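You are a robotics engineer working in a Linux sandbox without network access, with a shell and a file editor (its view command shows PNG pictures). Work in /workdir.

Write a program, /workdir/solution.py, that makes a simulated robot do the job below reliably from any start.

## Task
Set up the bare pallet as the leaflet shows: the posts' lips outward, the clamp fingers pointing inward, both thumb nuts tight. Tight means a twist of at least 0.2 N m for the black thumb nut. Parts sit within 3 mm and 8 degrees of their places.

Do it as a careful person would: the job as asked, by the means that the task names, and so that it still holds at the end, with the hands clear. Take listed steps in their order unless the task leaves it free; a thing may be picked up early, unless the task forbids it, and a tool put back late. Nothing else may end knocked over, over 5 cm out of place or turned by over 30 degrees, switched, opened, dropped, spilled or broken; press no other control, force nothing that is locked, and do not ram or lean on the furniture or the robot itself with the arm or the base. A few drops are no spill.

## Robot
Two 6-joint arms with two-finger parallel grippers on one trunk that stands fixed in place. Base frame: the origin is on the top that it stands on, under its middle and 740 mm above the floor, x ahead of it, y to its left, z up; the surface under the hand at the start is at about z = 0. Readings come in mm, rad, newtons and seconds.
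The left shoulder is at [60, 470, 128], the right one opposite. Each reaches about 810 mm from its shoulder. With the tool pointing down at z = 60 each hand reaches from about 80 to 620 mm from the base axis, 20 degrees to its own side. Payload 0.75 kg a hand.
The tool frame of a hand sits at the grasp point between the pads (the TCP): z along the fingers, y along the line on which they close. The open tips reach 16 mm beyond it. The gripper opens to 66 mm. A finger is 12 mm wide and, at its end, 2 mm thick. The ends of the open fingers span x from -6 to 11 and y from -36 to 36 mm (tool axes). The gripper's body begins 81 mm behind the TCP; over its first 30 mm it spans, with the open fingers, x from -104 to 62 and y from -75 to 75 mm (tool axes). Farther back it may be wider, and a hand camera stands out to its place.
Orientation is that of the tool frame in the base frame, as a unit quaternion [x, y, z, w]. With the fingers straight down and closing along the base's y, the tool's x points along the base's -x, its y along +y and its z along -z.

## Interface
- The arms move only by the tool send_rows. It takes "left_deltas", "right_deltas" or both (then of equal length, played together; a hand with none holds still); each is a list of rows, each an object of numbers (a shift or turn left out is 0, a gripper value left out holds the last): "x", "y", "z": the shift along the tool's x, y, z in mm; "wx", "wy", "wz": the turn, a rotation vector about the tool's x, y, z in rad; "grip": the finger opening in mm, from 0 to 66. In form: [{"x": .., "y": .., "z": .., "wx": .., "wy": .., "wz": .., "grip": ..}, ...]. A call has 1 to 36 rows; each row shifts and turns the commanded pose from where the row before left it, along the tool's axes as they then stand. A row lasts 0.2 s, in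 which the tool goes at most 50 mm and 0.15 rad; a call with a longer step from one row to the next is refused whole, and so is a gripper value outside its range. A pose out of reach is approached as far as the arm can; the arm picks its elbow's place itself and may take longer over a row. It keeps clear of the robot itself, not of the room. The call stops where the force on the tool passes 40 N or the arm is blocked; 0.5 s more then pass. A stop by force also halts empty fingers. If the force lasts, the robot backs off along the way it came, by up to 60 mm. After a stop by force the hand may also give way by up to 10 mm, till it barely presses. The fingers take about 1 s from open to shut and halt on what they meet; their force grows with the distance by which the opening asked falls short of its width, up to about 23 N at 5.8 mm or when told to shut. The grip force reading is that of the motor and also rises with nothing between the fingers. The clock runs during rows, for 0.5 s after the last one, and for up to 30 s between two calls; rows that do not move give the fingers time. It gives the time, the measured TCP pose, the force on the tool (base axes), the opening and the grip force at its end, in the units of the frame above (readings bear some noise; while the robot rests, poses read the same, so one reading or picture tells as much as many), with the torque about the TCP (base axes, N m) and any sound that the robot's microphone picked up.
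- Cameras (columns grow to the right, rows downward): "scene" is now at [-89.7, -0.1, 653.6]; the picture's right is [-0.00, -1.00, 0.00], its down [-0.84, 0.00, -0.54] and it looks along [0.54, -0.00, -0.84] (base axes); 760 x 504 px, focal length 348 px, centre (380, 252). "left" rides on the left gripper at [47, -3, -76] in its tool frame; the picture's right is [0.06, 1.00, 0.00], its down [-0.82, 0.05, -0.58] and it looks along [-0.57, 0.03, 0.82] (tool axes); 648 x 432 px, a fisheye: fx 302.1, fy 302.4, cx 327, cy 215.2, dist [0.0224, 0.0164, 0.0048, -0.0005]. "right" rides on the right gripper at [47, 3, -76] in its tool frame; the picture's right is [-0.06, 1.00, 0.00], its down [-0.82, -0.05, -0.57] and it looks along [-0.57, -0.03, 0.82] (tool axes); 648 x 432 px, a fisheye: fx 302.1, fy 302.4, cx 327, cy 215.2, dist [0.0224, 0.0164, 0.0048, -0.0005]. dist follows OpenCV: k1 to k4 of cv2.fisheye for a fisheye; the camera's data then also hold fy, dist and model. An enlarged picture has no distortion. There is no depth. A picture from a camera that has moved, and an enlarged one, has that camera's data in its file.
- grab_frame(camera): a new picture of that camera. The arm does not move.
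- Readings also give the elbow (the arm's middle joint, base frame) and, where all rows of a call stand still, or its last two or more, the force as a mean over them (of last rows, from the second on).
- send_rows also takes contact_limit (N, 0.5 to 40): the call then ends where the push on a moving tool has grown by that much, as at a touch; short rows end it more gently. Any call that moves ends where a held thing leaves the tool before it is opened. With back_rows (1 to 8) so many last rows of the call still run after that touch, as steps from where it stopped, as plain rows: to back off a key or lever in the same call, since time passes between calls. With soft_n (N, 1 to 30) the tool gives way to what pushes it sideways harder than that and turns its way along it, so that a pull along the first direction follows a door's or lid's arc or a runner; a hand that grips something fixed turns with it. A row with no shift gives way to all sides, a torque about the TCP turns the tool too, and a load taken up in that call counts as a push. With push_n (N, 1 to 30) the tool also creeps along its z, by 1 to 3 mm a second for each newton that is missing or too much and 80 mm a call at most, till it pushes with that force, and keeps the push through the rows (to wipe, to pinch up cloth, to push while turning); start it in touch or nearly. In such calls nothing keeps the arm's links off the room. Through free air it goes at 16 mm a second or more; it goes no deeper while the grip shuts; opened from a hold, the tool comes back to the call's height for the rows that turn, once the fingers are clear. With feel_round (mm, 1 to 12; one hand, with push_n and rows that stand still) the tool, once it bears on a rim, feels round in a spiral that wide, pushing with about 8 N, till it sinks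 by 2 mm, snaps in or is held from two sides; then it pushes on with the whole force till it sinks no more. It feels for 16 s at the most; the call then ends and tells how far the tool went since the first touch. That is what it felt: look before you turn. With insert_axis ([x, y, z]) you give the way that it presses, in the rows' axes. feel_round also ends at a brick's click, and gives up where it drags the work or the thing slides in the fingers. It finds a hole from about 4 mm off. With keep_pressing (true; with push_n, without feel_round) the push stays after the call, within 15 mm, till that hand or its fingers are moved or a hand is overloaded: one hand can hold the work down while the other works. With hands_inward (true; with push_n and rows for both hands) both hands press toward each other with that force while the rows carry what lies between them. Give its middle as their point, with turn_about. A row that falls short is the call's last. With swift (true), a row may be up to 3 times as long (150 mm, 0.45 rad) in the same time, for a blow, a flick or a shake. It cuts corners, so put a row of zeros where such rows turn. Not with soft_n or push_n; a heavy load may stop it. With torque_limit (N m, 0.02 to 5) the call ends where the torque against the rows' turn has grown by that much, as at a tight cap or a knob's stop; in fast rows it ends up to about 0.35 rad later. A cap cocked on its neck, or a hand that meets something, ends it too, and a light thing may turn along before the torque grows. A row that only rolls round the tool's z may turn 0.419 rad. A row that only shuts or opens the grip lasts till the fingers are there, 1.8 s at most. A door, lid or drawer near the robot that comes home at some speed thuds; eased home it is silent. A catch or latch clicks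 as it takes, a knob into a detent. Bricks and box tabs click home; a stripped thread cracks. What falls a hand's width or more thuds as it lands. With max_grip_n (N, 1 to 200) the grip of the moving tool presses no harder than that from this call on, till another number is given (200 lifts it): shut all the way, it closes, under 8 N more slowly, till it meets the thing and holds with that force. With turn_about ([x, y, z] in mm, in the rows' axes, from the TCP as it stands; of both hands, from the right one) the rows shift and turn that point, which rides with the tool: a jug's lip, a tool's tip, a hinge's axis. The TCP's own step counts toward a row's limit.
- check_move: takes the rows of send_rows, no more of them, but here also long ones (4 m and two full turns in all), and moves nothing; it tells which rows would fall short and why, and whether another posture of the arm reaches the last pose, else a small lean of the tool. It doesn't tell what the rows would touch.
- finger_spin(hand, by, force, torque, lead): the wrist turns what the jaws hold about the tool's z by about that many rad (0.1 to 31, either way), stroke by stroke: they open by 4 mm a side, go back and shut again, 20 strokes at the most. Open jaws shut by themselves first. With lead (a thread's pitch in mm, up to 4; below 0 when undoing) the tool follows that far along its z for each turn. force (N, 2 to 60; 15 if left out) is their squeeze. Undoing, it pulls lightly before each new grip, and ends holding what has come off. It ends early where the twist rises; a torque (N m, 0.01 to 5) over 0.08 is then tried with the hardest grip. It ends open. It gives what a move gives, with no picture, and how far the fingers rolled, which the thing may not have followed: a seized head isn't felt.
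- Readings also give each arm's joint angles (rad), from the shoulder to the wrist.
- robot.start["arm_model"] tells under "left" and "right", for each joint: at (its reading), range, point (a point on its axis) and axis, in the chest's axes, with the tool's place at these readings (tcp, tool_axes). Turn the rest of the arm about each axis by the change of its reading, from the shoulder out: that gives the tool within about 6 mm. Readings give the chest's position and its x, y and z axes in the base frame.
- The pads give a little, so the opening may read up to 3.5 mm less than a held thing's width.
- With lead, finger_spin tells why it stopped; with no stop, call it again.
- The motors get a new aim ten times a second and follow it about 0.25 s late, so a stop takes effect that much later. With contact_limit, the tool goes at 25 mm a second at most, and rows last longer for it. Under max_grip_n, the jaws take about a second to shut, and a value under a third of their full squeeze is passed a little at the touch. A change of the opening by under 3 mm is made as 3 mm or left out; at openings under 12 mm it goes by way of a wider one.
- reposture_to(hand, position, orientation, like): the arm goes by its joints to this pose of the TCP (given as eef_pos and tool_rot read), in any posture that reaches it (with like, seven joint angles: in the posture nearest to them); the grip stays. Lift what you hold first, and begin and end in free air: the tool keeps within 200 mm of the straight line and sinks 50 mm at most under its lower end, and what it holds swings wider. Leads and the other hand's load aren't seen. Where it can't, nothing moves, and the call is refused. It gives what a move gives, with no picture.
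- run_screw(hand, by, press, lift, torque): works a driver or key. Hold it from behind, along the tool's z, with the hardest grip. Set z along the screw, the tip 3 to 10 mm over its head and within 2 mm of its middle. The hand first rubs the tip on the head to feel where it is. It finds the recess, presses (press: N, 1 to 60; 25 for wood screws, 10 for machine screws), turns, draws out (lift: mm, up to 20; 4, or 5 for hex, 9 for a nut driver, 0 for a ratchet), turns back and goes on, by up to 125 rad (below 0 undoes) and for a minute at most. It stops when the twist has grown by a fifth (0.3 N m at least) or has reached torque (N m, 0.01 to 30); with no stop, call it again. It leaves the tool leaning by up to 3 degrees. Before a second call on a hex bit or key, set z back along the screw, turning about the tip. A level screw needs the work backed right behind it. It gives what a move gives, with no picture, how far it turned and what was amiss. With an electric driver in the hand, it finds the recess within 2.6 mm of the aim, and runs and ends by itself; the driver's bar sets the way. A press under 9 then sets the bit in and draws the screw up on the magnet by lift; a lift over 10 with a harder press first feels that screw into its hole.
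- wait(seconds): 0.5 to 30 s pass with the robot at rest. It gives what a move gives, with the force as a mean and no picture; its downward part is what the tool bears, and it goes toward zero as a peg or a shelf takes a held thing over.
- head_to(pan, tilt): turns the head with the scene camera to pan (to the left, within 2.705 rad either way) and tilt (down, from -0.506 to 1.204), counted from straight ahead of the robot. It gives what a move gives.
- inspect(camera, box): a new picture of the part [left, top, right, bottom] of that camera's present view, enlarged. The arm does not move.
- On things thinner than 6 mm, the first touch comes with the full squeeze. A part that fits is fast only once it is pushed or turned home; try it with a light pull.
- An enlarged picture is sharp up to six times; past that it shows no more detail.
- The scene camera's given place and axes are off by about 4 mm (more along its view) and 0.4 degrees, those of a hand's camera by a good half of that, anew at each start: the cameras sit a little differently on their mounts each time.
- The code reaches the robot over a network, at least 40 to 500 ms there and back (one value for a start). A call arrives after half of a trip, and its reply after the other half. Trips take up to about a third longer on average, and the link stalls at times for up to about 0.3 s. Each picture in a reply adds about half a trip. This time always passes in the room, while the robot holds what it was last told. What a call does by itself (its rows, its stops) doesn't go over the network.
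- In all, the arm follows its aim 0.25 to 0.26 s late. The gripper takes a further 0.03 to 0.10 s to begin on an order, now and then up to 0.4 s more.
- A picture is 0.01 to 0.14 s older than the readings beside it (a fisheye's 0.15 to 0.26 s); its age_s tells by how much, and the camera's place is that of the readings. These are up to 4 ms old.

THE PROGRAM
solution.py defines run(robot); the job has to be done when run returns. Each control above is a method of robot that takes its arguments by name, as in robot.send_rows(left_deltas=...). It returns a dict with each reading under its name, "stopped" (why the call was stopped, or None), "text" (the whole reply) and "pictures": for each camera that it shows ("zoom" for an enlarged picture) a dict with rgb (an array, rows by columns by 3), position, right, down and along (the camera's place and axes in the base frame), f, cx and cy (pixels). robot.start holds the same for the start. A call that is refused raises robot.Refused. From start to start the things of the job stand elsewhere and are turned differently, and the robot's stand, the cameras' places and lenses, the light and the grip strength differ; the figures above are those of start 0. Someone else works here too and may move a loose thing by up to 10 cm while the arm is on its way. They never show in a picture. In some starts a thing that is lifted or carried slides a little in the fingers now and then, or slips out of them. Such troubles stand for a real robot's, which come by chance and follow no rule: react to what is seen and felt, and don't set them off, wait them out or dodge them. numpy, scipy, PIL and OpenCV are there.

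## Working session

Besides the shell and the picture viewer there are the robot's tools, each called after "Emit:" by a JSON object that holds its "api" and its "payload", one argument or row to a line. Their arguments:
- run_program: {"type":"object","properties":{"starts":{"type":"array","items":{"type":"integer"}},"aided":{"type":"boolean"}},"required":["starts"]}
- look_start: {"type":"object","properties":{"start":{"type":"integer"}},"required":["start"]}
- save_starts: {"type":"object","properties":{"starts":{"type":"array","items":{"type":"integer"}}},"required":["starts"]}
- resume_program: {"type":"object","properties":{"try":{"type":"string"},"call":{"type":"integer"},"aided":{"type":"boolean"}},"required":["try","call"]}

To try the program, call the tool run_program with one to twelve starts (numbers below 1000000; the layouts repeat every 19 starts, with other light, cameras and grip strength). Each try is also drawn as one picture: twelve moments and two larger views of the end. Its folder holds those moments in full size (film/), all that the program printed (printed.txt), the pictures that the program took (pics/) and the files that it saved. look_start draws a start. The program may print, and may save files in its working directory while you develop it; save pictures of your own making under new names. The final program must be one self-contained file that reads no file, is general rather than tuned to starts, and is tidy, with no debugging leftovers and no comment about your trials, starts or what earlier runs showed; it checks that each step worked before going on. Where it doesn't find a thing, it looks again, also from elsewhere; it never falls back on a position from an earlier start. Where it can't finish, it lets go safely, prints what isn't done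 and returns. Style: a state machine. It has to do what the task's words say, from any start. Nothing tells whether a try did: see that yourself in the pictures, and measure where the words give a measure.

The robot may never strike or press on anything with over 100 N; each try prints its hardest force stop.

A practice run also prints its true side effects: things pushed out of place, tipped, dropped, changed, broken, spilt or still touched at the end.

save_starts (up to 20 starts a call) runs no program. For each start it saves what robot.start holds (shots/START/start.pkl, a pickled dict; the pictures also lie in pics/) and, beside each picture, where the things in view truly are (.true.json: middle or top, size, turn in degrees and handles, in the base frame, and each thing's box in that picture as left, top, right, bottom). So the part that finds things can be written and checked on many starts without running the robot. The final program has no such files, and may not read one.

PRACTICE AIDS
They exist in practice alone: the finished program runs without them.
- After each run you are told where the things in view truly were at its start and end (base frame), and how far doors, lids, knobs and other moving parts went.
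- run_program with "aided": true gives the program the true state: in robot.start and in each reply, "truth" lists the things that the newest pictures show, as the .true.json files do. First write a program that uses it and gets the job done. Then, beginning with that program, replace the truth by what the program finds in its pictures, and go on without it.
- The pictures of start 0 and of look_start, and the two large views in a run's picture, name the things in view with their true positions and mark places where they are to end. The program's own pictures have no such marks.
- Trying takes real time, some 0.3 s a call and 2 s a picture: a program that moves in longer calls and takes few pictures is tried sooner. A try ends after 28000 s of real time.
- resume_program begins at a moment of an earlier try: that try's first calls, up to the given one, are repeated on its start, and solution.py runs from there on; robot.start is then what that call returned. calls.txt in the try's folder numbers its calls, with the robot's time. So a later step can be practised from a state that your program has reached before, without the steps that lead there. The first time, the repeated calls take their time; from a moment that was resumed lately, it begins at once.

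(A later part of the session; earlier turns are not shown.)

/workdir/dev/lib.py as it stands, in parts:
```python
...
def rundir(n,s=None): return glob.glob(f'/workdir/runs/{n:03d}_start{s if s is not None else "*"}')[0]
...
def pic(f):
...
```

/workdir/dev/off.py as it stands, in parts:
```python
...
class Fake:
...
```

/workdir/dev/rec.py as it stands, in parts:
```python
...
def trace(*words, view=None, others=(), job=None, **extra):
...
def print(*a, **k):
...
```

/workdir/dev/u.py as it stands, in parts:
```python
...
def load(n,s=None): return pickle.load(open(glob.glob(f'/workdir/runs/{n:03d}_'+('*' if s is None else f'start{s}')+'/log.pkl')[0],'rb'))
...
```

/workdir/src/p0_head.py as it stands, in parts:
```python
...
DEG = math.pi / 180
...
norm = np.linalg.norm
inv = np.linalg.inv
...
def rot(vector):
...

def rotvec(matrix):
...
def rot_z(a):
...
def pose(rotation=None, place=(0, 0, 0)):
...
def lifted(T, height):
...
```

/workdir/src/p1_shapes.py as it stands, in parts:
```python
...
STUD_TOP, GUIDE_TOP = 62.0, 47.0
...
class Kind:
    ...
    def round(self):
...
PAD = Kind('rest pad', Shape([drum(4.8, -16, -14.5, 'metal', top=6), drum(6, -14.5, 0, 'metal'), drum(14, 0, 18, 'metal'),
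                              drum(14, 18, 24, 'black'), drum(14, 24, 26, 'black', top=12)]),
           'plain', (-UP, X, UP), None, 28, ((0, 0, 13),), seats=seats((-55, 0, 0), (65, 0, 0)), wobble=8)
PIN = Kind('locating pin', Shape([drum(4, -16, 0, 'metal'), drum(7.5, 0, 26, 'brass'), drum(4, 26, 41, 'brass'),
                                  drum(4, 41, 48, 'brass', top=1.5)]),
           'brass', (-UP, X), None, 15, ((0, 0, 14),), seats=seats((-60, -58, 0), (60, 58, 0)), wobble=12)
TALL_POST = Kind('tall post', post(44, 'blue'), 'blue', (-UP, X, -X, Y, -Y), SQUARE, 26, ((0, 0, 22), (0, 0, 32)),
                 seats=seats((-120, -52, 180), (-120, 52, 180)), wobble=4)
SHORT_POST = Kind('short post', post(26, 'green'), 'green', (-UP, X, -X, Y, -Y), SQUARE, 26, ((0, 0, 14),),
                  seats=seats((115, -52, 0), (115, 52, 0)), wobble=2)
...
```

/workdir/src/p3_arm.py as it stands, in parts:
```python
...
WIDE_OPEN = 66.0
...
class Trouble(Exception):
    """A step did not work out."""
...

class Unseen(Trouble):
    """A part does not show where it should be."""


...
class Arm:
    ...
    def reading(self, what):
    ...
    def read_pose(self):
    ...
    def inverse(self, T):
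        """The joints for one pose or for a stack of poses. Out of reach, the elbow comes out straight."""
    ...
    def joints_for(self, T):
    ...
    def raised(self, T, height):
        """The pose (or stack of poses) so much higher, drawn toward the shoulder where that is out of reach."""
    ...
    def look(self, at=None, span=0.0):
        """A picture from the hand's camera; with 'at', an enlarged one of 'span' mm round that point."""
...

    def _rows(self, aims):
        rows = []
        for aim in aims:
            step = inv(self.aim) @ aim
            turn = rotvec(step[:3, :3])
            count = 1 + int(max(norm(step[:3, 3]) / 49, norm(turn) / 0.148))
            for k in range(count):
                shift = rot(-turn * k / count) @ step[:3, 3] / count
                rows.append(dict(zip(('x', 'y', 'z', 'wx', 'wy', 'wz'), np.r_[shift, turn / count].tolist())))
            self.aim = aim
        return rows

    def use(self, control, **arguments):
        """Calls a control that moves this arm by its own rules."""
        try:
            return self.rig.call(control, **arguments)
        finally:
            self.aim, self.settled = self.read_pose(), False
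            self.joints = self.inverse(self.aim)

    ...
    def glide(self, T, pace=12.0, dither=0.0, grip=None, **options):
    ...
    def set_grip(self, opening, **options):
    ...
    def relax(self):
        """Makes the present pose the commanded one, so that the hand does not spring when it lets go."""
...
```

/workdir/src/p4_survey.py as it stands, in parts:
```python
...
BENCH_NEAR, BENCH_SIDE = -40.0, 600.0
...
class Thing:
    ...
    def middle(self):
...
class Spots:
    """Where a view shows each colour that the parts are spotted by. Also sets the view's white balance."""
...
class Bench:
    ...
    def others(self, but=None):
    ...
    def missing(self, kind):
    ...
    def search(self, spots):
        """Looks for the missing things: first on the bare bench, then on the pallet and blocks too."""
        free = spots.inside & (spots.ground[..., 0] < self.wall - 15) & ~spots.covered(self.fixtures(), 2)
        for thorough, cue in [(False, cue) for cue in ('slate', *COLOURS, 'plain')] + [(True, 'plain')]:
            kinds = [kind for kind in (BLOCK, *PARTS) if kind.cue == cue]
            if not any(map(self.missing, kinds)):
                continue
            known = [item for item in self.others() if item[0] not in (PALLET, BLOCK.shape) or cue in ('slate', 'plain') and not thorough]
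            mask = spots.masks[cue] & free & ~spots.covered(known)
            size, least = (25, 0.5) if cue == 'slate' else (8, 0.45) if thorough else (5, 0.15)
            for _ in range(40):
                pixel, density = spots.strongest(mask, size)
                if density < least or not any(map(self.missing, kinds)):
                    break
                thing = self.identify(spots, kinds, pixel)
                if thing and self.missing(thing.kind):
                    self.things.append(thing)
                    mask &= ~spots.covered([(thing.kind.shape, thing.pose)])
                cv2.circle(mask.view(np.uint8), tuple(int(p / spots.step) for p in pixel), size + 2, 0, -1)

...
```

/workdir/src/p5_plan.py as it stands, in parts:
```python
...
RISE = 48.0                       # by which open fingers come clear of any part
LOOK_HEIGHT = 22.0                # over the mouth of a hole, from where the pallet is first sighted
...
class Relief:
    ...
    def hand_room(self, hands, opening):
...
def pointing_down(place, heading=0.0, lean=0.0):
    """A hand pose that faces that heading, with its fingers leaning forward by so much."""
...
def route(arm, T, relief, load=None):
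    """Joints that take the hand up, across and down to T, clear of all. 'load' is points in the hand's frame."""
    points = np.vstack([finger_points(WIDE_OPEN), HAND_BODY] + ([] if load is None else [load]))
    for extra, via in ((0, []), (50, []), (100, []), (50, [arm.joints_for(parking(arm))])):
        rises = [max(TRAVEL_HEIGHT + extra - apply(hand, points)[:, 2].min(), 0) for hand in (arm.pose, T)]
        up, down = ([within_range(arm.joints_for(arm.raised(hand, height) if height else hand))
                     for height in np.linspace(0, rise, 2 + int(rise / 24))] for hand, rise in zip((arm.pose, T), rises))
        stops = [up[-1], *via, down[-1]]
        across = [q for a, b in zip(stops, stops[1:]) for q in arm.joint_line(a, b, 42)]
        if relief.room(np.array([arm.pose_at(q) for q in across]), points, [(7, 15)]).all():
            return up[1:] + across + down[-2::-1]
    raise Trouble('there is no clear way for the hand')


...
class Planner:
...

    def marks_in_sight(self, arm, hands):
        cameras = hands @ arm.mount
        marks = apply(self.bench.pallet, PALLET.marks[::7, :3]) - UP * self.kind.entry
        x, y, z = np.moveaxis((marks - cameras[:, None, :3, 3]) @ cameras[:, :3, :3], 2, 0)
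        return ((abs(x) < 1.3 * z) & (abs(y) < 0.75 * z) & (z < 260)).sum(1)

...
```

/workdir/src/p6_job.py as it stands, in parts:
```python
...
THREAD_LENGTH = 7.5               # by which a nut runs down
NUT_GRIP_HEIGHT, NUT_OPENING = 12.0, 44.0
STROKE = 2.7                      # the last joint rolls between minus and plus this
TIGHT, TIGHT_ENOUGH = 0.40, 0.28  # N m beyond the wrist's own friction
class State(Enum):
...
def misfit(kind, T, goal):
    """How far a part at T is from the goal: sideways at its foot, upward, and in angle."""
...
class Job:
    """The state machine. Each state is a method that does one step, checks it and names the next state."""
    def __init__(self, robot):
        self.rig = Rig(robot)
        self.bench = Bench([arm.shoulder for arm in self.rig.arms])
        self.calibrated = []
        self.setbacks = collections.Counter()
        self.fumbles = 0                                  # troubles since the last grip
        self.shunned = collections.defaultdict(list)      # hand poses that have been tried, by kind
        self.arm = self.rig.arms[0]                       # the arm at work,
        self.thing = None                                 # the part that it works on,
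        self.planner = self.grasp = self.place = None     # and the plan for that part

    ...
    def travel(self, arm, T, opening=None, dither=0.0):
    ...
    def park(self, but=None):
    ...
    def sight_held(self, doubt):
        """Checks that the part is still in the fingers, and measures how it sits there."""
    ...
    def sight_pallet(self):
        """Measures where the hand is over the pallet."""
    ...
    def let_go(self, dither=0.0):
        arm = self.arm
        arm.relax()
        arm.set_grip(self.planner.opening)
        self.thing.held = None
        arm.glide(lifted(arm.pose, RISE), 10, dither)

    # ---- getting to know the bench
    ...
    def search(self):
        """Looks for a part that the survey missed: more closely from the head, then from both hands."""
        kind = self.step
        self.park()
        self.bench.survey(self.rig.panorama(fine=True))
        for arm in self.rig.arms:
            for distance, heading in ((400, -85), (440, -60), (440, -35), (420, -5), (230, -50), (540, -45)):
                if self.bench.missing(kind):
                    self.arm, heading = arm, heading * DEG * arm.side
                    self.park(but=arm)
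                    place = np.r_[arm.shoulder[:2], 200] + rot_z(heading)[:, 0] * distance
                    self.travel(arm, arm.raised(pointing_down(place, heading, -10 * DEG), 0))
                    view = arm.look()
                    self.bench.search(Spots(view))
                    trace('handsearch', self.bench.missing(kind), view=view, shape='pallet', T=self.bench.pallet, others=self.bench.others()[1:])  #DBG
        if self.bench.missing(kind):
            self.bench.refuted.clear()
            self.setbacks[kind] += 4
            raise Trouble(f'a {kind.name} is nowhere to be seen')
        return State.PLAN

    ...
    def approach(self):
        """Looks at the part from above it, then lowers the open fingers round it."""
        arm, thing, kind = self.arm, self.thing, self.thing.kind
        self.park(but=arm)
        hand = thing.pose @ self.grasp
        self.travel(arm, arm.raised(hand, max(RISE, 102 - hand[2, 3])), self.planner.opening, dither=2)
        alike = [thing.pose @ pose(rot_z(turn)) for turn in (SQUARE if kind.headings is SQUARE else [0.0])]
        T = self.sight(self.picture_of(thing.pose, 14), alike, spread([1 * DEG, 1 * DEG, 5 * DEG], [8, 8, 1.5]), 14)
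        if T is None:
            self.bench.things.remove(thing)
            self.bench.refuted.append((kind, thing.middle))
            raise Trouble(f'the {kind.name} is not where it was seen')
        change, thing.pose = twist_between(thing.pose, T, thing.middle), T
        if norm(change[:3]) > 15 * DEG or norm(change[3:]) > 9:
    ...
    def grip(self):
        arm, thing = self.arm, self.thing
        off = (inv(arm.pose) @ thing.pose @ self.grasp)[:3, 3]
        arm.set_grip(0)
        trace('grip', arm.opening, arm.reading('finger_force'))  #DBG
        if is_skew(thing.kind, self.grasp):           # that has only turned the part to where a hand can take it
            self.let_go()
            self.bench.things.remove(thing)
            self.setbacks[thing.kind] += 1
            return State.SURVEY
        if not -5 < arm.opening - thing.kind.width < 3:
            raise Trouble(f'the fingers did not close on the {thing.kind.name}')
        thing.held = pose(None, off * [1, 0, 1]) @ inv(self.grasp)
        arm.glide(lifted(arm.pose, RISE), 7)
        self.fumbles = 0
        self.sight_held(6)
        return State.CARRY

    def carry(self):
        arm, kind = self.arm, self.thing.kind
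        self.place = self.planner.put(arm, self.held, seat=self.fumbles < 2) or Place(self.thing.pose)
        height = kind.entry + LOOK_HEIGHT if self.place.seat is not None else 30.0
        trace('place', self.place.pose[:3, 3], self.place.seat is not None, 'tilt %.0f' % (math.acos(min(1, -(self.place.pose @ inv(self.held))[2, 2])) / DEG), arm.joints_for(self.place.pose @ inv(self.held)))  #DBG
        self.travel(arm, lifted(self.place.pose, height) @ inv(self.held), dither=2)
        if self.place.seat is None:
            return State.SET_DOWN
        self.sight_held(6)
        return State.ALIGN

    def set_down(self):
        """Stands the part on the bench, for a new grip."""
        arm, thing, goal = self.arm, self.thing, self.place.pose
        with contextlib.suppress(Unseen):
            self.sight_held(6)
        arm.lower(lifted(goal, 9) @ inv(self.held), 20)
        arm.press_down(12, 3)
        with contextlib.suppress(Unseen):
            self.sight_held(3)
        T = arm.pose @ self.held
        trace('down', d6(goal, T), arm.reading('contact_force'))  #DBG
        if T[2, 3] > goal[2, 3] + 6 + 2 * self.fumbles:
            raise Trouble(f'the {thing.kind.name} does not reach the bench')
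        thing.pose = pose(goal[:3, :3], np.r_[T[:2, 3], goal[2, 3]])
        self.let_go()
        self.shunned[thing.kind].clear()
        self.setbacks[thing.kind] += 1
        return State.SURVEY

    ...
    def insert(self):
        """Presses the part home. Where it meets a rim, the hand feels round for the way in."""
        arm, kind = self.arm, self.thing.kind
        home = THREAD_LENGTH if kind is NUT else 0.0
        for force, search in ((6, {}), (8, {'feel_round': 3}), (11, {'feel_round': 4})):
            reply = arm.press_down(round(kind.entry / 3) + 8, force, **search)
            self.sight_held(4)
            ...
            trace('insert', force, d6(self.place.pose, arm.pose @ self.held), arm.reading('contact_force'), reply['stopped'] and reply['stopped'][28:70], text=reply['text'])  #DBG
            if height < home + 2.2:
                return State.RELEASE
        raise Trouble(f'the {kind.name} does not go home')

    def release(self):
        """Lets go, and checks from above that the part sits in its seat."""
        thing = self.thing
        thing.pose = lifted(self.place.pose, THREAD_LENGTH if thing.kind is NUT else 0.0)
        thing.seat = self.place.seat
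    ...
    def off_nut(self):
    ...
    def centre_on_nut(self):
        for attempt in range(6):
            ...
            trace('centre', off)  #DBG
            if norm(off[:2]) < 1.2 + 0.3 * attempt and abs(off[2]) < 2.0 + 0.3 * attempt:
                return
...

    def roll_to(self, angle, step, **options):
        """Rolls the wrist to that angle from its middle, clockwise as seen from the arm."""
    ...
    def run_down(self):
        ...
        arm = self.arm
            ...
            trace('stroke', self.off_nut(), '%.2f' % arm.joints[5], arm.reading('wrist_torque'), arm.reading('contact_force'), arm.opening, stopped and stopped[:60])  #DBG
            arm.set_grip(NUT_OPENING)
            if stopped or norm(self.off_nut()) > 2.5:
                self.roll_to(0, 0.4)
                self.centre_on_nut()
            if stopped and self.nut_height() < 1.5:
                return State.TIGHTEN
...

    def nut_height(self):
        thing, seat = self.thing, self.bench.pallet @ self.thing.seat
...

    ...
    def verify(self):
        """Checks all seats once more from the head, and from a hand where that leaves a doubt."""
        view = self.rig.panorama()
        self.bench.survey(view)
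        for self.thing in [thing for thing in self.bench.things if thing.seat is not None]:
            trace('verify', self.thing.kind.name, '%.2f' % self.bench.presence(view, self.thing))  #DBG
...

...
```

Emit:
{"api": "run_program", "payload": {
  "starts": [44]
}}

```text
start 44: the program ran to its end; ended at 377 s after 95 calls; force stops 0; side effects: none; picture: runs/024_start44/film.png
truly, at the start (base frame, mm): tall corner post middle [510.0, 267.0, 37.0], turned -122.0 degrees; tall corner post middle [495.0, 121.0, 37.0], turned -61.0 degrees; short corner post middle [508.0, 342.0, 13.0], turned 115.0 degrees; short corner post middle [194.0, 32.0, 28.0], turned 62.0 degrees; rest pad middle [121.0, 85.0, 21.0], turned -111.0 degrees; locating pin middle [289.0, 302.0, 38.0], turned -90.0 degrees; rest pad middle [95.0, 205.0, 21.0], turned -69.0 degrees; locating pin middle [290.0, 240.0, 38.0], turned -90.0 degrees; spacer sleeve middle [229.0, -369.0, 18.0], turned 72.0 degrees; clamp finger middle [135.0, -25.0, 6.0], turned 163.0 degrees; spacer sleeve middle [66.0, -58.0, 18.0], turned 56.0 degrees; clamp finger middle [439.0, -271.0, 6.0], turned 78.0 degrees; black thumb nut middle [122.0, -201.0, 8.0], turned -167.0 degrees; black thumb nut middle [217.0, -433.0, 8.0], turned -47.0 degrees; bare pallet middle [340.0, -40.0, 47.0], turned -90.0 degrees; pin block middle [259.0, 271.0, 11.0], turned -90.0 degrees
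truly, at the end (base frame, mm): tall corner post middle [510.0, 267.0, 37.0], turned -122.0 degrees; tall corner post middle [495.0, 121.0, 37.0], turned -61.0 degrees; short corner post middle [508.0, 342.0, 13.0], turned 115.0 degrees; short corner post middle [194.0, 32.0, 28.0], turned 62.0 degrees; rest pad middle [121.0, 85.0, 21.0], turned -111.0 degrees; locating pin middle [289.0, 302.0, 38.0], turned -90.0 degrees; rest pad middle [95.0, 205.0, 21.0], turned -69.0 degrees; locating pin middle [290.0, 240.0, 38.0], turned -90.0 degrees; spacer sleeve middle [229.0, -369.0, 18.0], turned 72.0 degrees; clamp finger middle [135.0, -25.0, 6.0], turned 163.0 degrees; spacer sleeve middle [66.0, -58.0, 18.0], turned 56.0 degrees; clamp finger middle [439.0, -271.0, 6.0], turned 78.0 degrees; black thumb nut middle [122.0, -201.0, 8.0], turned -167.0 degrees; black thumb nut middle [217.0, -433.0, 8.0], turned -47.0 degrees; leaflet middle [634.0, -44.0, 133.0], turned -89.0 degrees; bare pallet middle [340.0, -40.0, 47.0], turned -90.0 degrees
0.59 dith mean [ -0.4  18.  -22.9   6.5  11.3   0.5   1.3  -3.1] sd [1.2 3.8 6.1 2.1 3.8 0.5 0.6 3.1]
0.59 dith2 mean [ -1.9  15.8 -16.4   7.8   8.8   0.4   0.6  -3.7] sd [ 0.7  6.  15.3  1.7  7.6  0.9  0.4  3.5]
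0.59 low mean [ -2.9  26.  -16.9   4.3  11.    0.9  -0.7  -9.1] sd [ 1.5  2.5 10.   2.4  5.8  0.6  0.4  3.3]
0.59 slow mean [ -3.9  38.  -40.9   6.3  22.7   2.1  -0.2  -9. ] sd [ 1.4 11.3 21.5  3.1 11.9  0.7  0.8  2.4]
0.59 zero mean [ -3.6  57.2 -81.7   8.3  46.3   3.    1.2  -7.6] sd [0.  1.2 1.  0.9 0.4 0.1 0.1 0.6]
0.76 dith mean [ -3.8  28.6 -38.7   9.   21.5   2.4   0.9  -3.9] sd [1.9 2.4 6.  1.  4.8 0.3 0.7 2.5]
0.76 dith2 mean [ -4.1  23.8 -30.9   9.5  16.5   2.    0.6  -3.3] sd [1.6 6.6 8.1 0.5 6.9 0.5 0.6 3. ]
0.76 low mean [ -5.8  25.5 -40.2   5.3  22.7   3.3  -0.5  -1.7] sd [1.1 1.1 8.7 2.1 5.8 0.3 0.6 2.4]
0.76 slow mean [ -5.8  29.  -40.6   5.7  22.5   3.2  -0.5  -3.7] sd [1.1 0.9 2.8 2.5 2.9 0.3 0.6 1. ]
0.76 zero mean [ -6.6  27.  -44.6  10.   24.    3.3  -0.1  -1.8] sd [0.  0.9 1.  0.  0.7 0.  0.1 0.1]
1.01 dith mean [ -6.6  23.5 -31.9   9.2  18.1   3.5  -0.4  -2.4] sd [1.  4.1 5.1 0.4 3.5 0.6 0.7 1.9]
1.01 dith2 mean [ -9.3  28.5 -35.2   9.5  18.    4.8  -0.9  -4.2] sd [1.5 3.3 3.9 0.5 3.5 0.3 0.5 2. ]
1.01 low mean [ -8.9  22.3 -36.2   7.5  20.6   4.7  -1.3  -0.8] sd [1.8 0.  7.1 1.6 4.3 0.8 0.7 2.3]
1.01 slow mean [-11.4  22.3 -40.9   6.3  22.3   5.8  -2.4   0.5] sd [1.7 0.  5.2 2.9 2.7 0.4 0.9 1.4]
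1.01 zero mean [-13.6  22.3 -39.9   7.3  23.    6.2  -3.4   0.5] sd [0.  0.  0.  0.7 0.  0.1 0.1 0.2]
real 146 cpu 1 mem 102
```

```bash
cd /workdir; head -c 600 runs/024_start44/calls.txt; cat > dev/g4.py <<'E'
exec(open('/workdir/dev/off.py').read())
d=rundir(24,44); st,R=pickle.load(open(d+'/replies.pkl','rb'))
r=Fake(); r.start={**st,'pictures':{c:pic(f'{d}/pics/000_{c}.png') for c in('left','right')}}; a=Job(r).rig.arms[1]
def run(dt,dr):
    T=a.read_pose(); out=[]
    for name,k,r in R:
        if 'right_deltas' not in k: continue
        for row in k['right_deltas']:
            w=np.array([row.get(c,0) for c in('wx','wy','wz')]); t=np.array([row.get(c,0) for c in 'xyz'])
            if dt: t=np.round(t/dt)*dt
            if dr: w=np.round(w/dr)*dr
            T=T@pose(rot(w),t)
        out.append((np.array(r['right_joint angles'])[[0,1,3,4,5,6]]-a.inverse(T))*1000)
    return np.array(out)
np.set_printoptions(precision=0,linewidth=250)
for dt,dr in((0,0),(.1,0),(0,.001),(.1,.001),(0.01,.0001)):
    E=run(dt,dr); print(dt,dr,'sd',E[2:].std(0).round(1).tolist(),'diff sd',np.diff(E[2:],axis=0).std(0).round(1).tolist())
E=run(0,0); print(E[:,2]); print(E[:,0]); print(E[:,5])
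E
python3 dev/g4.py
```

```text
1 2.9 s send_rows
2 6.4 s send_rows
3 10.8 s send_rows
4 15.0 s send_rows
5 19.2 s send_rows
6 23.3 s send_rows
7 27.5 s send_rows
8 31.6 s send_rows
9 35.8 s send_rows
10 42.0 s send_rows
11 48.1 s send_rows
12 54.3 s send_rows
13 60.4 s send_rows
14 66.6 s send_rows
15 72.8 s send_rows
16 75.7 s send_rows
17 78.6 s send_rows
18 81.6 s send_rows
19 84.5 s send_rows
20 87.5 s send_rows
21 90.4 s send_rows
22 95.3 s send_rows
23 100.2 s send_rows
24 105.2 s send_rows
25 110.2 s send_rows
26 115.1 s send_rows
27 120.1 s send_rows
28 122.0 s send_rows
29 124.0 s send_rows
30 125.9 s send_rows
31 0 0 sd [3.7, 10.6, 17.2, 2.5, 10.0, 6.7] diff sd [1.9, 6.3, 11.6, 2.9, 7.4, 3.3]
0.1 0 sd [1.5, 8.9, 9.8, 2.5, 6.0, 4.2] diff sd [1.9, 6.2, 10.9, 2.9, 7.2, 3.3]
0 0.001 sd [9.4, 10.8, 16.8, 14.5, 9.9, 20.3] diff sd [1.9, 6.2, 11.6, 3.0, 7.4, 3.5]
0.1 0.001 sd [6.5, 9.6, 10.7, 14.5, 6.3, 17.6] diff sd [1.9, 6.1, 10.9, 3.0, 7.2, 3.5]
0.01 0.0001 sd [3.7, 10.4, 16.5, 2.5, 9.5, 6.2] diff sd [1.9, 6.2, 11.5, 2.9, 7.4, 3.3]
[  7.  23. -20. -18. -18. -20. -34. -29. -32. -29.   3. -29. -18.   5.  -6. -37.  -9. -20. -16. -15. -22. -22. -34. -34. -51. -84. -83. -83. -83. -81. -81. -81. -68. -33. -40. -40. -46. -46. -30. -47. -25. -32. -35. -23. -26. -44. -30. -47. -54.
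 -39. -30. -40. -42. -37. -39. -42. -46. -46. -46. -46. -44. -44. -44. -26. -25. -32. -40. -30. -28. -37. -35. -32. -42. -39. -32. -32. -28. -32. -37. -47. -44. -30. -40. -39. -44. -49. -32. -42. -40. -40. -40. -40. -40. -40.]
[ -9.  -4.   0.  -1.  -3.  -3.  -3.  -1.  -3.  -3.  -3.  -5.  -3.  -3.  -3.  -5.  -5.  -7.  -3.  -3.  -5.  -7.  -5.  -3.  -7.  -5.  -5.  -5.  -5.  -5.  -5.  -5.  -5.  -3.  -5.  -5.  -3.  -8.  -7.  -7.  -5.  -8.  -5.  -3.  -5.  -7.  -8.  -7.  -5.
  -8.  -8.  -7.  -7.  -5.  -8.  -8.  -8.  -8.  -8.  -8.  -8.  -8.  -8. -11.  -8.  -7.  -7. -10.  -8.  -8. -10. -10. -10. -10. -14. -10.  -8. -10. -10. -10. -10. -14. -10. -14. -14. -12. -12. -15. -15. -15. -15. -15. -15. -15.]
[-11.  -3.   1.   2.   1.  -3.  -1.  -1.  -4.  -4.  -1.  -4.  -1.  -4.  -6. -10.  -1.  -6.  -4.  -4.  -3.  -4.  -4.   1.  -4.  -6.  -6.  -6.  -6.  -6.  -6.  -6.  -0.   1.  -3.  -4.  -3. -10.  -8.  -8. -10.  -6.  -1.  -4. -11.  -4.  -8. -10. -10.
 -10. -11. -11.  -4.  -8. -11. -15.  -8.  -8.  -8.  -8.  -8.  -8.  -6. -13. -11. -11. -10. -17. -13. -17. -10. -15. -15. -17. -20. -13. -13. -17. -18. -18. -15. -17. -15. -17. -20. -17. -18. -22. -22. -22. -22. -22. -22. -22.]
```

```bash
cd /workdir; cat >> dev/g4.py <<'E'
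print('----')
np.set_printoptions(precision=1,linewidth=250)
for dr in(0,1e-4,2e-4,5e-4,0.01*DEG,0.1*DEG):
    E=run(.1,dr); G=[E[3+31*g+6*m:9+31*g+6*m] for g in range(3) for m in range(4)]
    print(dr,np.sqrt(np.mean([x.var(0) for x in G],0)),E[2:].std(0))
E=run(.1,0)
for g in range(3):
    for m in range(4):
        x=E[3+31*g+6*m:9+31*g+6*m]; print(g,m,'J2',x[:,1].round().astype(int),'J3',x[:,2].round().astype(int),'J5',x[:,4].round().astype(int))
E
python3 dev/g4.py | sed -n '/----/,$p'
```

```text
----
0 [1.3 4.  7.9 1.9 5.  2.5] [1.5 8.9 9.8 2.5 6.  4.2]
0.0001 [1.3 3.9 7.7 1.9 4.9 2.4] [1.6 9.1 9.8 2.5 6.  3.8]
0.0002 [1.3 3.9 7.8 2.  5.  2.5] [ 1.5 10.5 12.   2.8  8.3  3.6]
0.0005 [1.4 4.  7.8 2.5 5.  2.6] [ 4.9  8.9  9.6 13.9  5.9  5.3]
0.00017453292519943296 [1.3 3.9 7.8 1.9 5.  2.4] [ 1.5  9.3 10.   2.4  6.1  3.3]
0.0017453292519943296 [1.6 4.5 8.2 3.4 5.4 3. ] [ 2.9 15.1 19.3  8.6 16.6  5. ]
0 0 J2 [22  9 18 12 14 12] J3 [-14 -12 -12 -25 -18 -23] J5 [ 5  9  6 15  6 14]
0 1 J2 [21  7 22  9 15 24] J3 [-22   8 -26 -17   4  -7] J5 [11 -2 11 11 -2  6]
0 2 J2 [24 27 31 29 27 21] J3 [-38  -9 -20 -15 -14 -14] J5 [23  7  9 11  8  6]
0 3 J2 [26 28 21 19 39 37] J3 [ -6 -10  -2 -11 -36 -35] J5 [ 6  6  3  6 22 22]
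1 0 J2 [18 17 13 14 14 20] J3 [ -9 -10 -17 -19  -4 -21] J5 [ 6  6 11 15  2 18]
1 1 J2 [13 18  6  1 11 13] J3 [  1  -6 -10   2  -1 -19] J5 [-3  2  7  0  2 14]
1 2 J2 [11 14 14 14 13 17] J3 [ -5 -23 -30 -15  -6 -15] J5 [ 4 17 20 10  6 10]
1 3 J2 [17 14 13 13 12 12] J3 [-15  -9  -9 -11 -13 -13] J5 [12  4 10  9 10 10]
2 0 J2 [10 11 12 14  9 16] J3 [ -9 -16  -6  -3 -12  -9] J5 [ 9 13  3  7 12  8]
2 1 J2 [ 9 14 13 19 10  8] J3 [ -6 -16 -12  -5  -5  -1] J5 [ 6 14  8  4  2  2]
2 2 J2 [8 8 8 8 8 7] J3 [ -5 -10 -20 -17  -3 -12] J5 [ 7  9 14 14  7  9]
2 3 J2 [7 6 6 6 5 5] J3 [-10 -14 -18   0  -9  -7] J5 [ 8 13 11  4  8  8]
```

```bash
cd /workdir; python3 - <<'E'
def rep(a,b):
    global s
    assert s.count(a)==1,(s.count(a),a); s=s.replace(a,b)
p='src/p3_arm.py'; s=open(p).read()
rep(s[s.index("    def _rows(self, aims):"):s.index("    def use(self")],'''    def _rows(self, aims):
        """Rows that lead the commanded pose through the aims. They are rounded as the robot rounds them."""
        rows = []
        for aim in aims:
            step = inv(self.aim) @ aim
            for left in range(1 + int(max(norm(step[:3, 3]) / 49, norm(rotvec(step[:3, :3])) / 0.148)), 0, -1):
                step = inv(self.aim) @ aim
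                shift, turn = np.round(step[:3, 3] / left, 1), np.round(rotvec(step[:3, :3]) / left, 4)
                rows.append(dict(zip(('x', 'y', 'z', 'wx', 'wy', 'wz'), np.r_[shift, turn].tolist())))
                self.aim = self.aim @ pose(rot(turn), shift)
        return rows

''')
open(p,'w').write(s)

p='src/p4_survey.py'; s=open(p).read()
rep("if thing and self.missing(thing.kind):","if thing and self.missing(thing.kind) and abs(thing.middle[1]) < BENCH_SIDE - 20:")
open(p,'w').write(s)

p='src/p5_plan.py'; s=open(p).read()
rep('''    def marks_in_sight(''','''    def opening_at(self, hand):
        """The widest opening that leaves the fingers as much room there as the planned one."""
        room = [self.relief.hand_room(hand[None], opening)[0] for opening in (self.opening + 12, self.opening)]
        return min(WIDE_OPEN, self.opening + 12 * (room[0] >= room[1]))

    def marks_in_sight(''')
open(p,'w').write(s)

p='src/p6_job.py'; s=open(p).read()
rep("max(RISE, 102 - hand[2, 3])), self.planner.opening, dither=2)","max(RISE, 102 - hand[2, 3])), self.planner.opening_at(hand), dither=2)")
rep(s[s.index("            for distance, heading in ((400, -85)"):s.index("        if self.bench.missing(kind):\n            self.bench.refuted.clear()")],'''            for distance, heading in ((400, -72), (440, -55), (440, -30), (420, -5), (230, -50), (540, -45)):
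                if self.bench.missing(kind):
                    self.arm, heading = arm, heading * DEG * arm.side
                    self.park(but=arm)
                    place = np.r_[arm.shoulder[:2], 200] + rot_z(heading)[:, 0] * distance
                    with contextlib.suppress(NoWay):
                        self.travel(arm, arm.raised(pointing_down(place, heading, -10 * DEG), 0))
                    view = arm.look()
                    self.bench.search(Spots(view))
                    trace('handsearch', self.bench.missing(kind), view=view, shape='pallet', T=self.bench.pallet, others=self.bench.others()[1:])  #DBG
''')
rep(s[s.index("        height = kind.entry + LOOK_HEIGHT if"):s.index("    def set_down(self)")],'''        hand = self.place.pose @ inv(self.held)
        trace('place', self.place.pose[:3, 3], self.place.seat is not None, 'tilt %.0f' % (math.acos(min(1, -hand[2, 2])) / DEG), arm.joints_for(hand))  #DBG
        if self.place.seat is None:
            self.travel(arm, lifted(hand, 30), dither=2)
            return State.SET_DOWN
        self.travel(arm, arm.raised(hand, STUD_TOP + 30 - self.place.seat[2, 3] * 0.8))
        self.sight_held(6)
        self.sight_pallet()
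        arm.glide(lifted(self.place.pose, kind.entry + LOOK_HEIGHT) @ inv(self.held), 15, dither=2)
        return State.ALIGN

''')
rep('''            if height < home + 2.2:
                return State.RELEASE
''','''            if height < home + 2.2:
                return State.RELEASE
            self.sight_pallet()
            if misfit(kind, arm.pose @ self.held, self.place.pose)[0] > 3 and self.retries < 2:
                self.retries += 1
                arm.glide(lifted(self.place.pose, kind.entry + LOOK_HEIGHT) @ inv(self.held), 8, dither=2)
                return State.ALIGN
''')
rep("        self.fumbles = 0\n        self.sight_held(6)","        self.fumbles = self.retries = 0\n        self.sight_held(6)")
rep("        self.fumbles = 0                                  # troubles since the last grip","        self.fumbles = self.retries = 0                   # troubles and fresh tries since the last grip")
rep("NUT_GRIP_HEIGHT, NUT_OPENING = 12.0, 44.0","NUT_GRIP_HEIGHT, NUT_OPENING = 13.5, 44.0")
rep("abs(off[2]) < 2.0 + 0.3 * attempt:","abs(off[2]) < 2.0 + 0.2 * attempt:")
rep(s[s.index("            arm.set_grip(NUT_OPENING)\n            if stopped or"):s.index("            if stopped and self.nut_height()")],'''            if stopped:
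                self.clear_of_nut()
            else:
                arm.set_grip(NUT_OPENING)
            if stopped or norm(self.off_nut()) > 2.5:
                self.roll_to(0, 0.4)
                self.centre_on_nut()
''')
rep('''    def nut_height(self):''','''    def clear_of_nut(self):
        """Opens the fingers while the hand rises, for after a stop the arm would sag onto the clamp finger."""
        self.arm.glide(lifted(self.arm.pose, 12), 3, grip=NUT_OPENING)

    def nut_height(self):''')
rep('''        arm.relax()
        arm.set_grip(NUT_OPENING)
        arm.glide(arm.raised(arm.pose, 25), 8)
        self.thing.tight = np.sort(torques)[-2:].mean() > TIGHT_ENOUGH
''','''        on_nut_alone = self.off_nut()[2] > -5
        arm.relax()
        self.clear_of_nut()
        arm.glide(arm.raised(arm.pose, 20), 8)
        self.thing.tight = on_nut_alone and np.sort(torques)[-2:].mean() > TIGHT_ENOUGH
''')
rep("arm.opening, arm.reading('finger_force'))  #DBG\n        on_nut","arm.opening, arm.reading('finger_force'), self.off_nut())  #DBG\n        on_nut")
rep('''        """Checks all seats once more from the head, and from a hand where that leaves a doubt."""''','''        """Checks the parts that no nut holds once more: from the head, and from a hand where that leaves a doubt."""''')
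rep("for self.thing in [thing for thing in self.bench.things if thing.seat is not None]:","for self.thing in [thing for thing in self.bench.things if thing.kind in (PAD, PIN, TALL_POST, SHORT_POST)]:")
open(p,'w').write(s)
p='src/p3_arm.py'; s=open(p).read()
rep('''class Unseen(Trouble):''','''class NoWay(Trouble):
    """The hand has no clear way to a pose."""


class Unseen(Trouble):''')
open(p,'w').write(s)
p='src/p5_plan.py'; s=open(p).read()
rep("raise Trouble('there is no clear way","raise NoWay('there is no clear way")
open(p,'w').write(s)
E
grep -h "tighten \|nut height" runs/023_*/trace.txt | cut -c1-200; sed -n '/^73 /,/^190 /p' runs/023_start37/trace.txt | grep " plan \| place \| down \|TROUBLE" | cut -c1-150
```

```text
484 1005 nut height 0.4
494 1019 tighten -0.01 [0.   0.31 0.42] 25.8 33.7
592 1226 nut height 0.3
606 1245 tighten 0.01 [0.   0.15 0.24 0.2  0.31 0.37 0.43] 25.8 33.8
549 1105 nut height 1.3
562 1121 tighten -0.00 [0.   0.22 0.32 0.39 0.37 0.45] 26.0 31.3
669 1350 nut height 0.1
685 1370 tighten 0.02 [0.   0.27 0.32 0.38 0.32 0.32 0.38 0.34 0.26] 26.3 31.0
572 1134 nut height 0.4
586 1151 tighten 0.00 [0.   0.34 0.35 0.38 0.33 0.29 0.24] 26.5 33.3
663 1322 nut height 0.6
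680 1343 tighten 0.00 [0.   0.15 0.18 0.08 0.18 0.28 0.33 0.37 0.4  0.49] 25.8 32.6
544 1001 nut height 0.1
559 1019 tighten 0.00 [0.   0.23 0.23 0.28 0.28 0.35 0.36 0.46] 25.8 32.9
660 1224 nut height 0.4
675 1242 tighten -0.00 [0.   0.16 0.21 0.26 0.35 0.36 0.35 0.4 ] 26.2 33.2
584 1156 nut height 0.4
603 1181 tighten 0.01 [0.   0.19 0.13 0.22 0.26 0.28 0.29 0.29 0.36 0.36 0.39 0.43] 25.8 32.0
713 1423 nut height 0.5
726 1440 tighten 0.01 [0.   0.27 0.31 0.37 0.39 0.4 ] 26.0 32.7
594 1205 nut height 0.2
621 1242 tighten 0.01 [0.   0.13 0.11 0.16 0.06 0.05 0.18 0.22 0.22 0.25 0.22 0.28 0.31 0.35 0.34 0.37 0.36 0.35 0.29 0.23] 26.2 25.9
751 1533 nut height 0.2
767 1556 tighten -0.00 [0.   0.23 0.19 0.28 0.29 0.3  0.26 0.21 0.17] 26.4 25.9
73 143 TROUBLE the rest pad is not between the fingers
82 150 plan rest pad [177.4 319.6  25.9] up -1.00 left cost 27.9 tilt 41 11
90 178 place [ 104.33 -117.5    14.  ] False tilt 50 [ 1.25  0.84  1.19  1.    1.12 -1.9 ]
96 196 down [-1.4 -3.1  1.6 -0.7 -0.2  0.4] [-0.9, 2.9, 4.7]
106 209 plan rest pad [ 103.  -120.6   14. ] up 0.00 right cost 7.6 tilt 40 11
114 236 place [391.68 -70.13  32.  ] True tilt 50 [ 0.59  0.76  1.24  0.89  1.39 -2.06]
140 294 plan locating pin [338.9 254.5  21.9] up 1.00 left cost 0.0 tilt 0 11
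147 312 place [333.19  54.7   32.  ] True tilt 0 [0.98 0.55 1.34 0.02 1.22 0.13]
171 362 plan locating pin [333.4 192.9  21.9] up 1.00 left cost 6.2 tilt 30 11
178 380 place [449.7  -64.86  32.  ] True tilt 30 [0.82 0.91 0.79 0.42 1.06 2.2 ]
199 413 plan tall post [516.5 347.4  15.7] up 1.00 left cost 0.1 tilt 1 11
206 432 place [338.96 114.65  32.  ] True tilt 1 [ 0.89  0.39  1.56  0.04  1.19 -0.75]
227 462 plan tall post [524.1  26.4  15.7] up 1.00 left cost 7.0 tilt 21 11
241 496 place [442.92 115.09  32.  ] True tilt 20 [ 0.65  0.88  0.77  0.24  1.75 -2.54]
265 532 plan short post [ 513.  -105.6   15.9] up 1.00 right cost 0.9 tilt 10 11
275 560 place [ 339.97 -120.38   32.  ] True tilt 10 [ 0.99  0.34  1.71 -0.15  0.95 -2.09]
298 610 plan short post [575.3 242.   15.8] up 1.00 left cost 10.8 tilt 6 11
306 632 place [240. -20.  16.] False tilt 5 [1.21 0.71 1.11 0.03 1.38 0.09]
312 652 down [-0.5 -1.5 -0.5 -0.5 -0.4 -0. ] [0.9, -3.1, 2.7]
322 663 plan short post [239.5 -21.5  16. ] up 1.00 right cost 0.0 tilt 0 11
330 686 place [ 443.88 -119.89   32.  ] True tilt 0 [ 0.76  0.64  1.19  0.03  1.26 -0.85]
353 715 plan spacer sleeve [190.5  -7.1  -0. ] up 1.00 right cost 0.1 tilt 5 11
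361 736 place [331.39 -10.39  32.  ] True tilt 5 [ 1.07  0.65  1.16 -0.02  1.21  0.52]
391 788 plan spacer sleeve [ 464.6 -288.3    0. ] up 1.00 right cost 2.5 tilt 25 11
398 806 place [451.4   -9.77  32.  ] True tilt 25 [ 0.97  0.71  1.1  -0.3   0.96  0.79]
423 848 plan clamp finger [ 534.  -363.4   -0. ] up 1.00 right cost 0.2 tilt 5 11
430 866 place [331.43 -10.28  68.  ] True tilt 4 [ 1.07  0.65  1.06 -0.04  1.33  1.04]
451 895 plan clamp finger [ 206.5 -184.3    0.1] up 1.00 right cost 5.3 tilt 20 11
461 925 place [451.43  -9.7   68.  ] True tilt 20 [ 0.99  0.78  0.87 -0.28  1.25 -2.14]
484 960 plan thumb nut [ 264.9 -109.6   -0. ] up 1.00 right cost 0.1 tilt 5 11
491 980 place [331.43 -10.25  80.  ] True tilt 5 [ 1.05  0.6   1.11  0.03  1.28 -0.04]
572 1131 plan thumb nut [ 602.4 -294.1   -0. ] up 1.00 right cost 1.9 tilt 20 11
580 1151 place [451.43  -9.69  80.  ] True tilt 20 [0.82 0.68 1.   0.2  1.1  2.57]
705 1391 TROUBLE the spacer sleeve does not sit in its seat
715 1403 plan spacer sleeve [458.9 -60.9  42.1] up -0.00 right cost 33.6 tilt 15 11
718 1433 TROUBLE the spacer sleeve is not where it was seen
727 1442 TROUBLE no hand can get at the spacer sleeve
734 1454 plan spacer sleeve [459.  -60.8  42.1] up -0.00 right cost 33.7 tilt 15 11
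737 1484 TROUBLE the spacer sleeve is not where it was seen
758 1493 plan spacer sleeve [459.  -60.9  42.1] up -0.01 right cost 33.6 tilt 15 11
761 1549 TROUBLE the spacer sleeve is not where it was seen
782 1558 TROUBLE there is no clear way for the hand
789 1609 TROUBLE no hand can get at the spacer sleeve
808 1620 TROUBLE there is no clear way for the hand
827 1674 plan spacer sleeve [458.8 -60.8  42.1] up -0.00 right cost 33.6 tilt 15 11
830 1732 TROUBLE the spacer sleeve is not where it was seen
851 1740 plan spacer sleeve [459.1 -60.9  42.1] up -0.01 right cost 33.6 tilt 15 11
854 1802 TROUBLE the spacer sleeve is not where it was seen
875 1811 TROUBLE no hand can get at the spacer sleeve
894 1865 plan spacer sleeve [459.  -60.9  42.1] up -0.01 right cost 33.6 tilt 15 11
897 1928 TROUBLE the spacer sleeve is not where it was seen
918 1936 TROUBLE there is no clear way for the hand
937 1991 TROUBLE there is no clear way for the hand
956 2046 TROUBLE there is no clear way for the hand
975 2101 TROUBLE there is no clear way for the hand
994 2154 TROUBLE there is no clear way for the hand
```

```bash
cd /workdir; ls; ls dev src; wc -l src/*; cat dev/mk.sh; cat dev/rec.py
```

```text
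dev
pics
runs
shots
solution.py
src
start0
v
dev:
C0.pkl
a1.pkl
a1.py
a2.py
a3.py
a4.py
a5.py
a6.py
a7.pkl
a7.py
a8.py
a9.py
b1.py
b2.py
b3.py
c1.py
c2.py
c3.py
c4.py
c5.py
c6.py
c7.py
e1.py
e10.py
e11.py
e12.py
e13.py
e2.py
e3.py
e4.py
e5.py
e6.py
e7.py
e8.py
e9.py
f1.py
f2.py
f3.py
f4.py
f5.py
f6.py
f7.py
g1.py
g2.py
g3.py
g4.py
h1.py
lib.py
mk.sh
mon.sh
mv.py
off.py
rec.py
u.py
x1.py
x_base.py
xv.py
y_base.py

src:
p0_head.py
p1_shapes.py
p2_vision.py
p3_arm.py
p4_survey.py
p5_plan.py
p6_job.py
   98 src/p0_head.py
  266 src/p1_shapes.py
  243 src/p2_vision.py
  313 src/p3_arm.py
  250 src/p4_survey.py
  250 src/p5_plan.py
  540 src/p6_job.py
 1960 total
#!/bin/bash
# mk.sh file... : library + given dev files -> solution.py
cd /workdir/dev; cat ../src/p[0-9]*.py "$@" > ../solution.py; python3 -m py_compile ../solution.py && wc -l ../solution.py; rm -rf ../__pycache__

# ---- recorder (development only)
import pickle, time, traceback, os, glob, resource
np.set_printoptions(precision=1, suppress=True, linewidth=200)
LOG, REPLIES, SNAPS, STATE = [], [], {}, dict(n=0, t=0.0, truth=None, t0=time.time())
ALL_KINDS = {k.name: k for k in (BLOCK, *PARTS)}
def d6(A, B):
    t = twist_between(A, B, A[:3, 3]); return np.r_[t[3:], t[:3] / DEG]
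def seat_no(kind, seat): return None if seat is None else [s is seat for s in kind.seats].index(True)
def snapshot(job, state):
    b, arms = job.bench, job.rig.arms
    return pickle.dumps(dict(state=state.name, arms=[{k: getattr(a, k) for k in ('errors', 'doubt', 'joints', 'aim', 'mount', 'read_mount', 'settled')} for a in arms],
        readings={k: v for k, v in job.rig.readings.items() if k not in ('pictures', 'truth')},
        bench={k: getattr(b, k) for k in ('pallet', 'head_camera', 'leaflet', 'wall')}, refuted=[(k.name, p) for k, p in b.refuted],
        things=[(t.kind.name, t.pose, seat_no(t.kind, t.seat), t.held, t.tight) for t in b.things], calibrated=[arms.index(a) for a in job.calibrated],
        setbacks={k and k.name: v for k, v in job.setbacks.items()}, shunned={k.name: [(arms.index(a), h) for a, h in v] for k, v in job.shunned.items()},
        arm=arms.index(job.arm), thing=b.things.index(job.thing) if job.thing in b.things else None, grasp=job.grasp, gap=job.planner and job.planner.gap,
        place=job.place and (job.place.pose, [(k.name, seat_no(k, job.place.seat)) for k in PARTS if any(s is job.place.seat for s in k.seats)])))
def restore(job, blob):
    s = pickle.loads(blob); b, arms = job.bench, job.rig.arms
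    for a, d in zip(arms, s['arms']): vars(a).update(d)
    vars(b).update(s['bench']); b.refuted = [(ALL_KINDS[k], p) for k, p in s['refuted']]
    b.things = [Thing(ALL_KINDS[k], T, None if i is None else ALL_KINDS[k].seats[i], h, t) for k, T, i, h, t in s['things']]
    job.calibrated = [arms[i] for i in s['calibrated']]; job.arm = arms[s['arm']]; job.grasp = s['grasp']
    for k, v in s['shunned'].items(): job.shunned[ALL_KINDS[k]] = [(arms[i], h) for i, h in v]
    if s['thing'] is not None:
        job.thing = b.things[s['thing']]
        if s['gap']: job.planner = Planner(arms, b, job.thing, s['gap'])
    if s['place']: job.place = Place(s['place'][0], *[ALL_KINDS[k].seats[i] for k, i in s['place'][1]])
    return State[s['state']]
def trace(*words, view=None, others=(), job=None, **extra):
    with np.printoptions(precision=2 if words[0] in ('tighten', 'stroke', 'place') else 1):
        line = '%d %.0f %s' % (STATE['n'], STATE['t'], ' '.join(str(w) for w in words).replace('np.float64', ''))
    with open('trace.txt', 'a') as f: f.write(line + '\n')
    if job is not None:
        SNAPS.setdefault(STATE['n'], snapshot(*job)); WATCH(*job)
    if view is not None:
        extra['view'] = dict(rgb=cv2.imencode('.jpg', np.asarray(view.rgb, np.uint8), [1, 92])[1], pose=view.pose, read=view.read, focal=view.focal, centre=view.centre, bend=view.bend)
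        names = {id(k.shape): k.name for k in (BLOCK, *PARTS)}
        extra['others'] = [(names.get(id(s), 'pallet'), T) for s, T in others]
        extra['blockers'] = [(s.solids[3].corners[4:, 1].max() * -2, T) for s, T in view.blockers]
    with open('log.pkl', 'ab') as f: pickle.dump(dict(line=line, tag=words[0], n=STATE['n'], truth=STATE['truth'], **extra), f)
class Recorder:
    def __init__(self, robot): self.robot, self.start, self.Refused = robot, robot.start, robot.Refused
    def __getattr__(self, name):
        def call(**k):
            STATE['n'] += 1
            try: r = getattr(self.robot, name)(**k)
            except self.Refused as e: REPLIES.append((name, k, str(e))); raise
            STATE['t'] = r.get('time_s', STATE['t']); STATE['truth'] = r.get('truth') or STATE['truth']
            REPLIES.append((name, k, {a: ({c: {x: y for x, y in p.items() if x != 'rgb'} for c, p in b.items()} if a == 'pictures' else b) for a, b in r.items() if a != 'truth'}))
            snd = [l for l in r['text'].split('\n') if 'sound' in l or 'heard' in l or 'microph' in l]
            if snd: trace('SOUND', snd)
            return r
        return call
HOOK = lambda job: None
WATCH = lambda job, state: None
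RESUME = None
class Enough(BaseException): pass
def HALT(e): trace('EXC', traceback.format_exc()[-900:]); print(traceback.format_exc()[-600:])
_print = print
def print(*a, **k):
    if 'fitted' not in str(a[0]): _print(*[str(x)[:600] for x in a], **k)
def run(robot):
    try:
        rec, state = Recorder(robot), State.PREPARE
        if RESUME:
            blob = pickle.load(open(f'/workdir/runs/{RESUME[0]}/snaps.pkl', 'rb'))[RESUME[1]]
            rec.start = {**pickle.loads(blob)['readings'], **robot.start}; STATE['n'] = RESUME[1]
            import json
            rec.start['pictures'] = {c: {**json.load(open(f'/workdir/runs/{RESUME[0]}/pics/000_{c}.json')), 'rgb': np.zeros((432, 648, 3), np.uint8)} for c in ('left', 'right')}
        job = Job(rec)
        if RESUME: state = restore(job, blob)
        job.run(HOOK(job) or state)
    except Enough: pass
    except Exception: print(traceback.format_exc()[-600:])
    finally:
        print('real %.0f cpu %.0f mem %.0f' % (time.time() - STATE['t0'], time.process_time(), resource.getrusage(0).ru_maxrss / 1024))
        pickle.dump(SNAPS, open('snaps.pkl', 'wb'))
        pickle.dump(({a: b for a, b in robot.start.items() if a != 'pictures'}, REPLIES), open('replies.pkl', 'wb'))
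```

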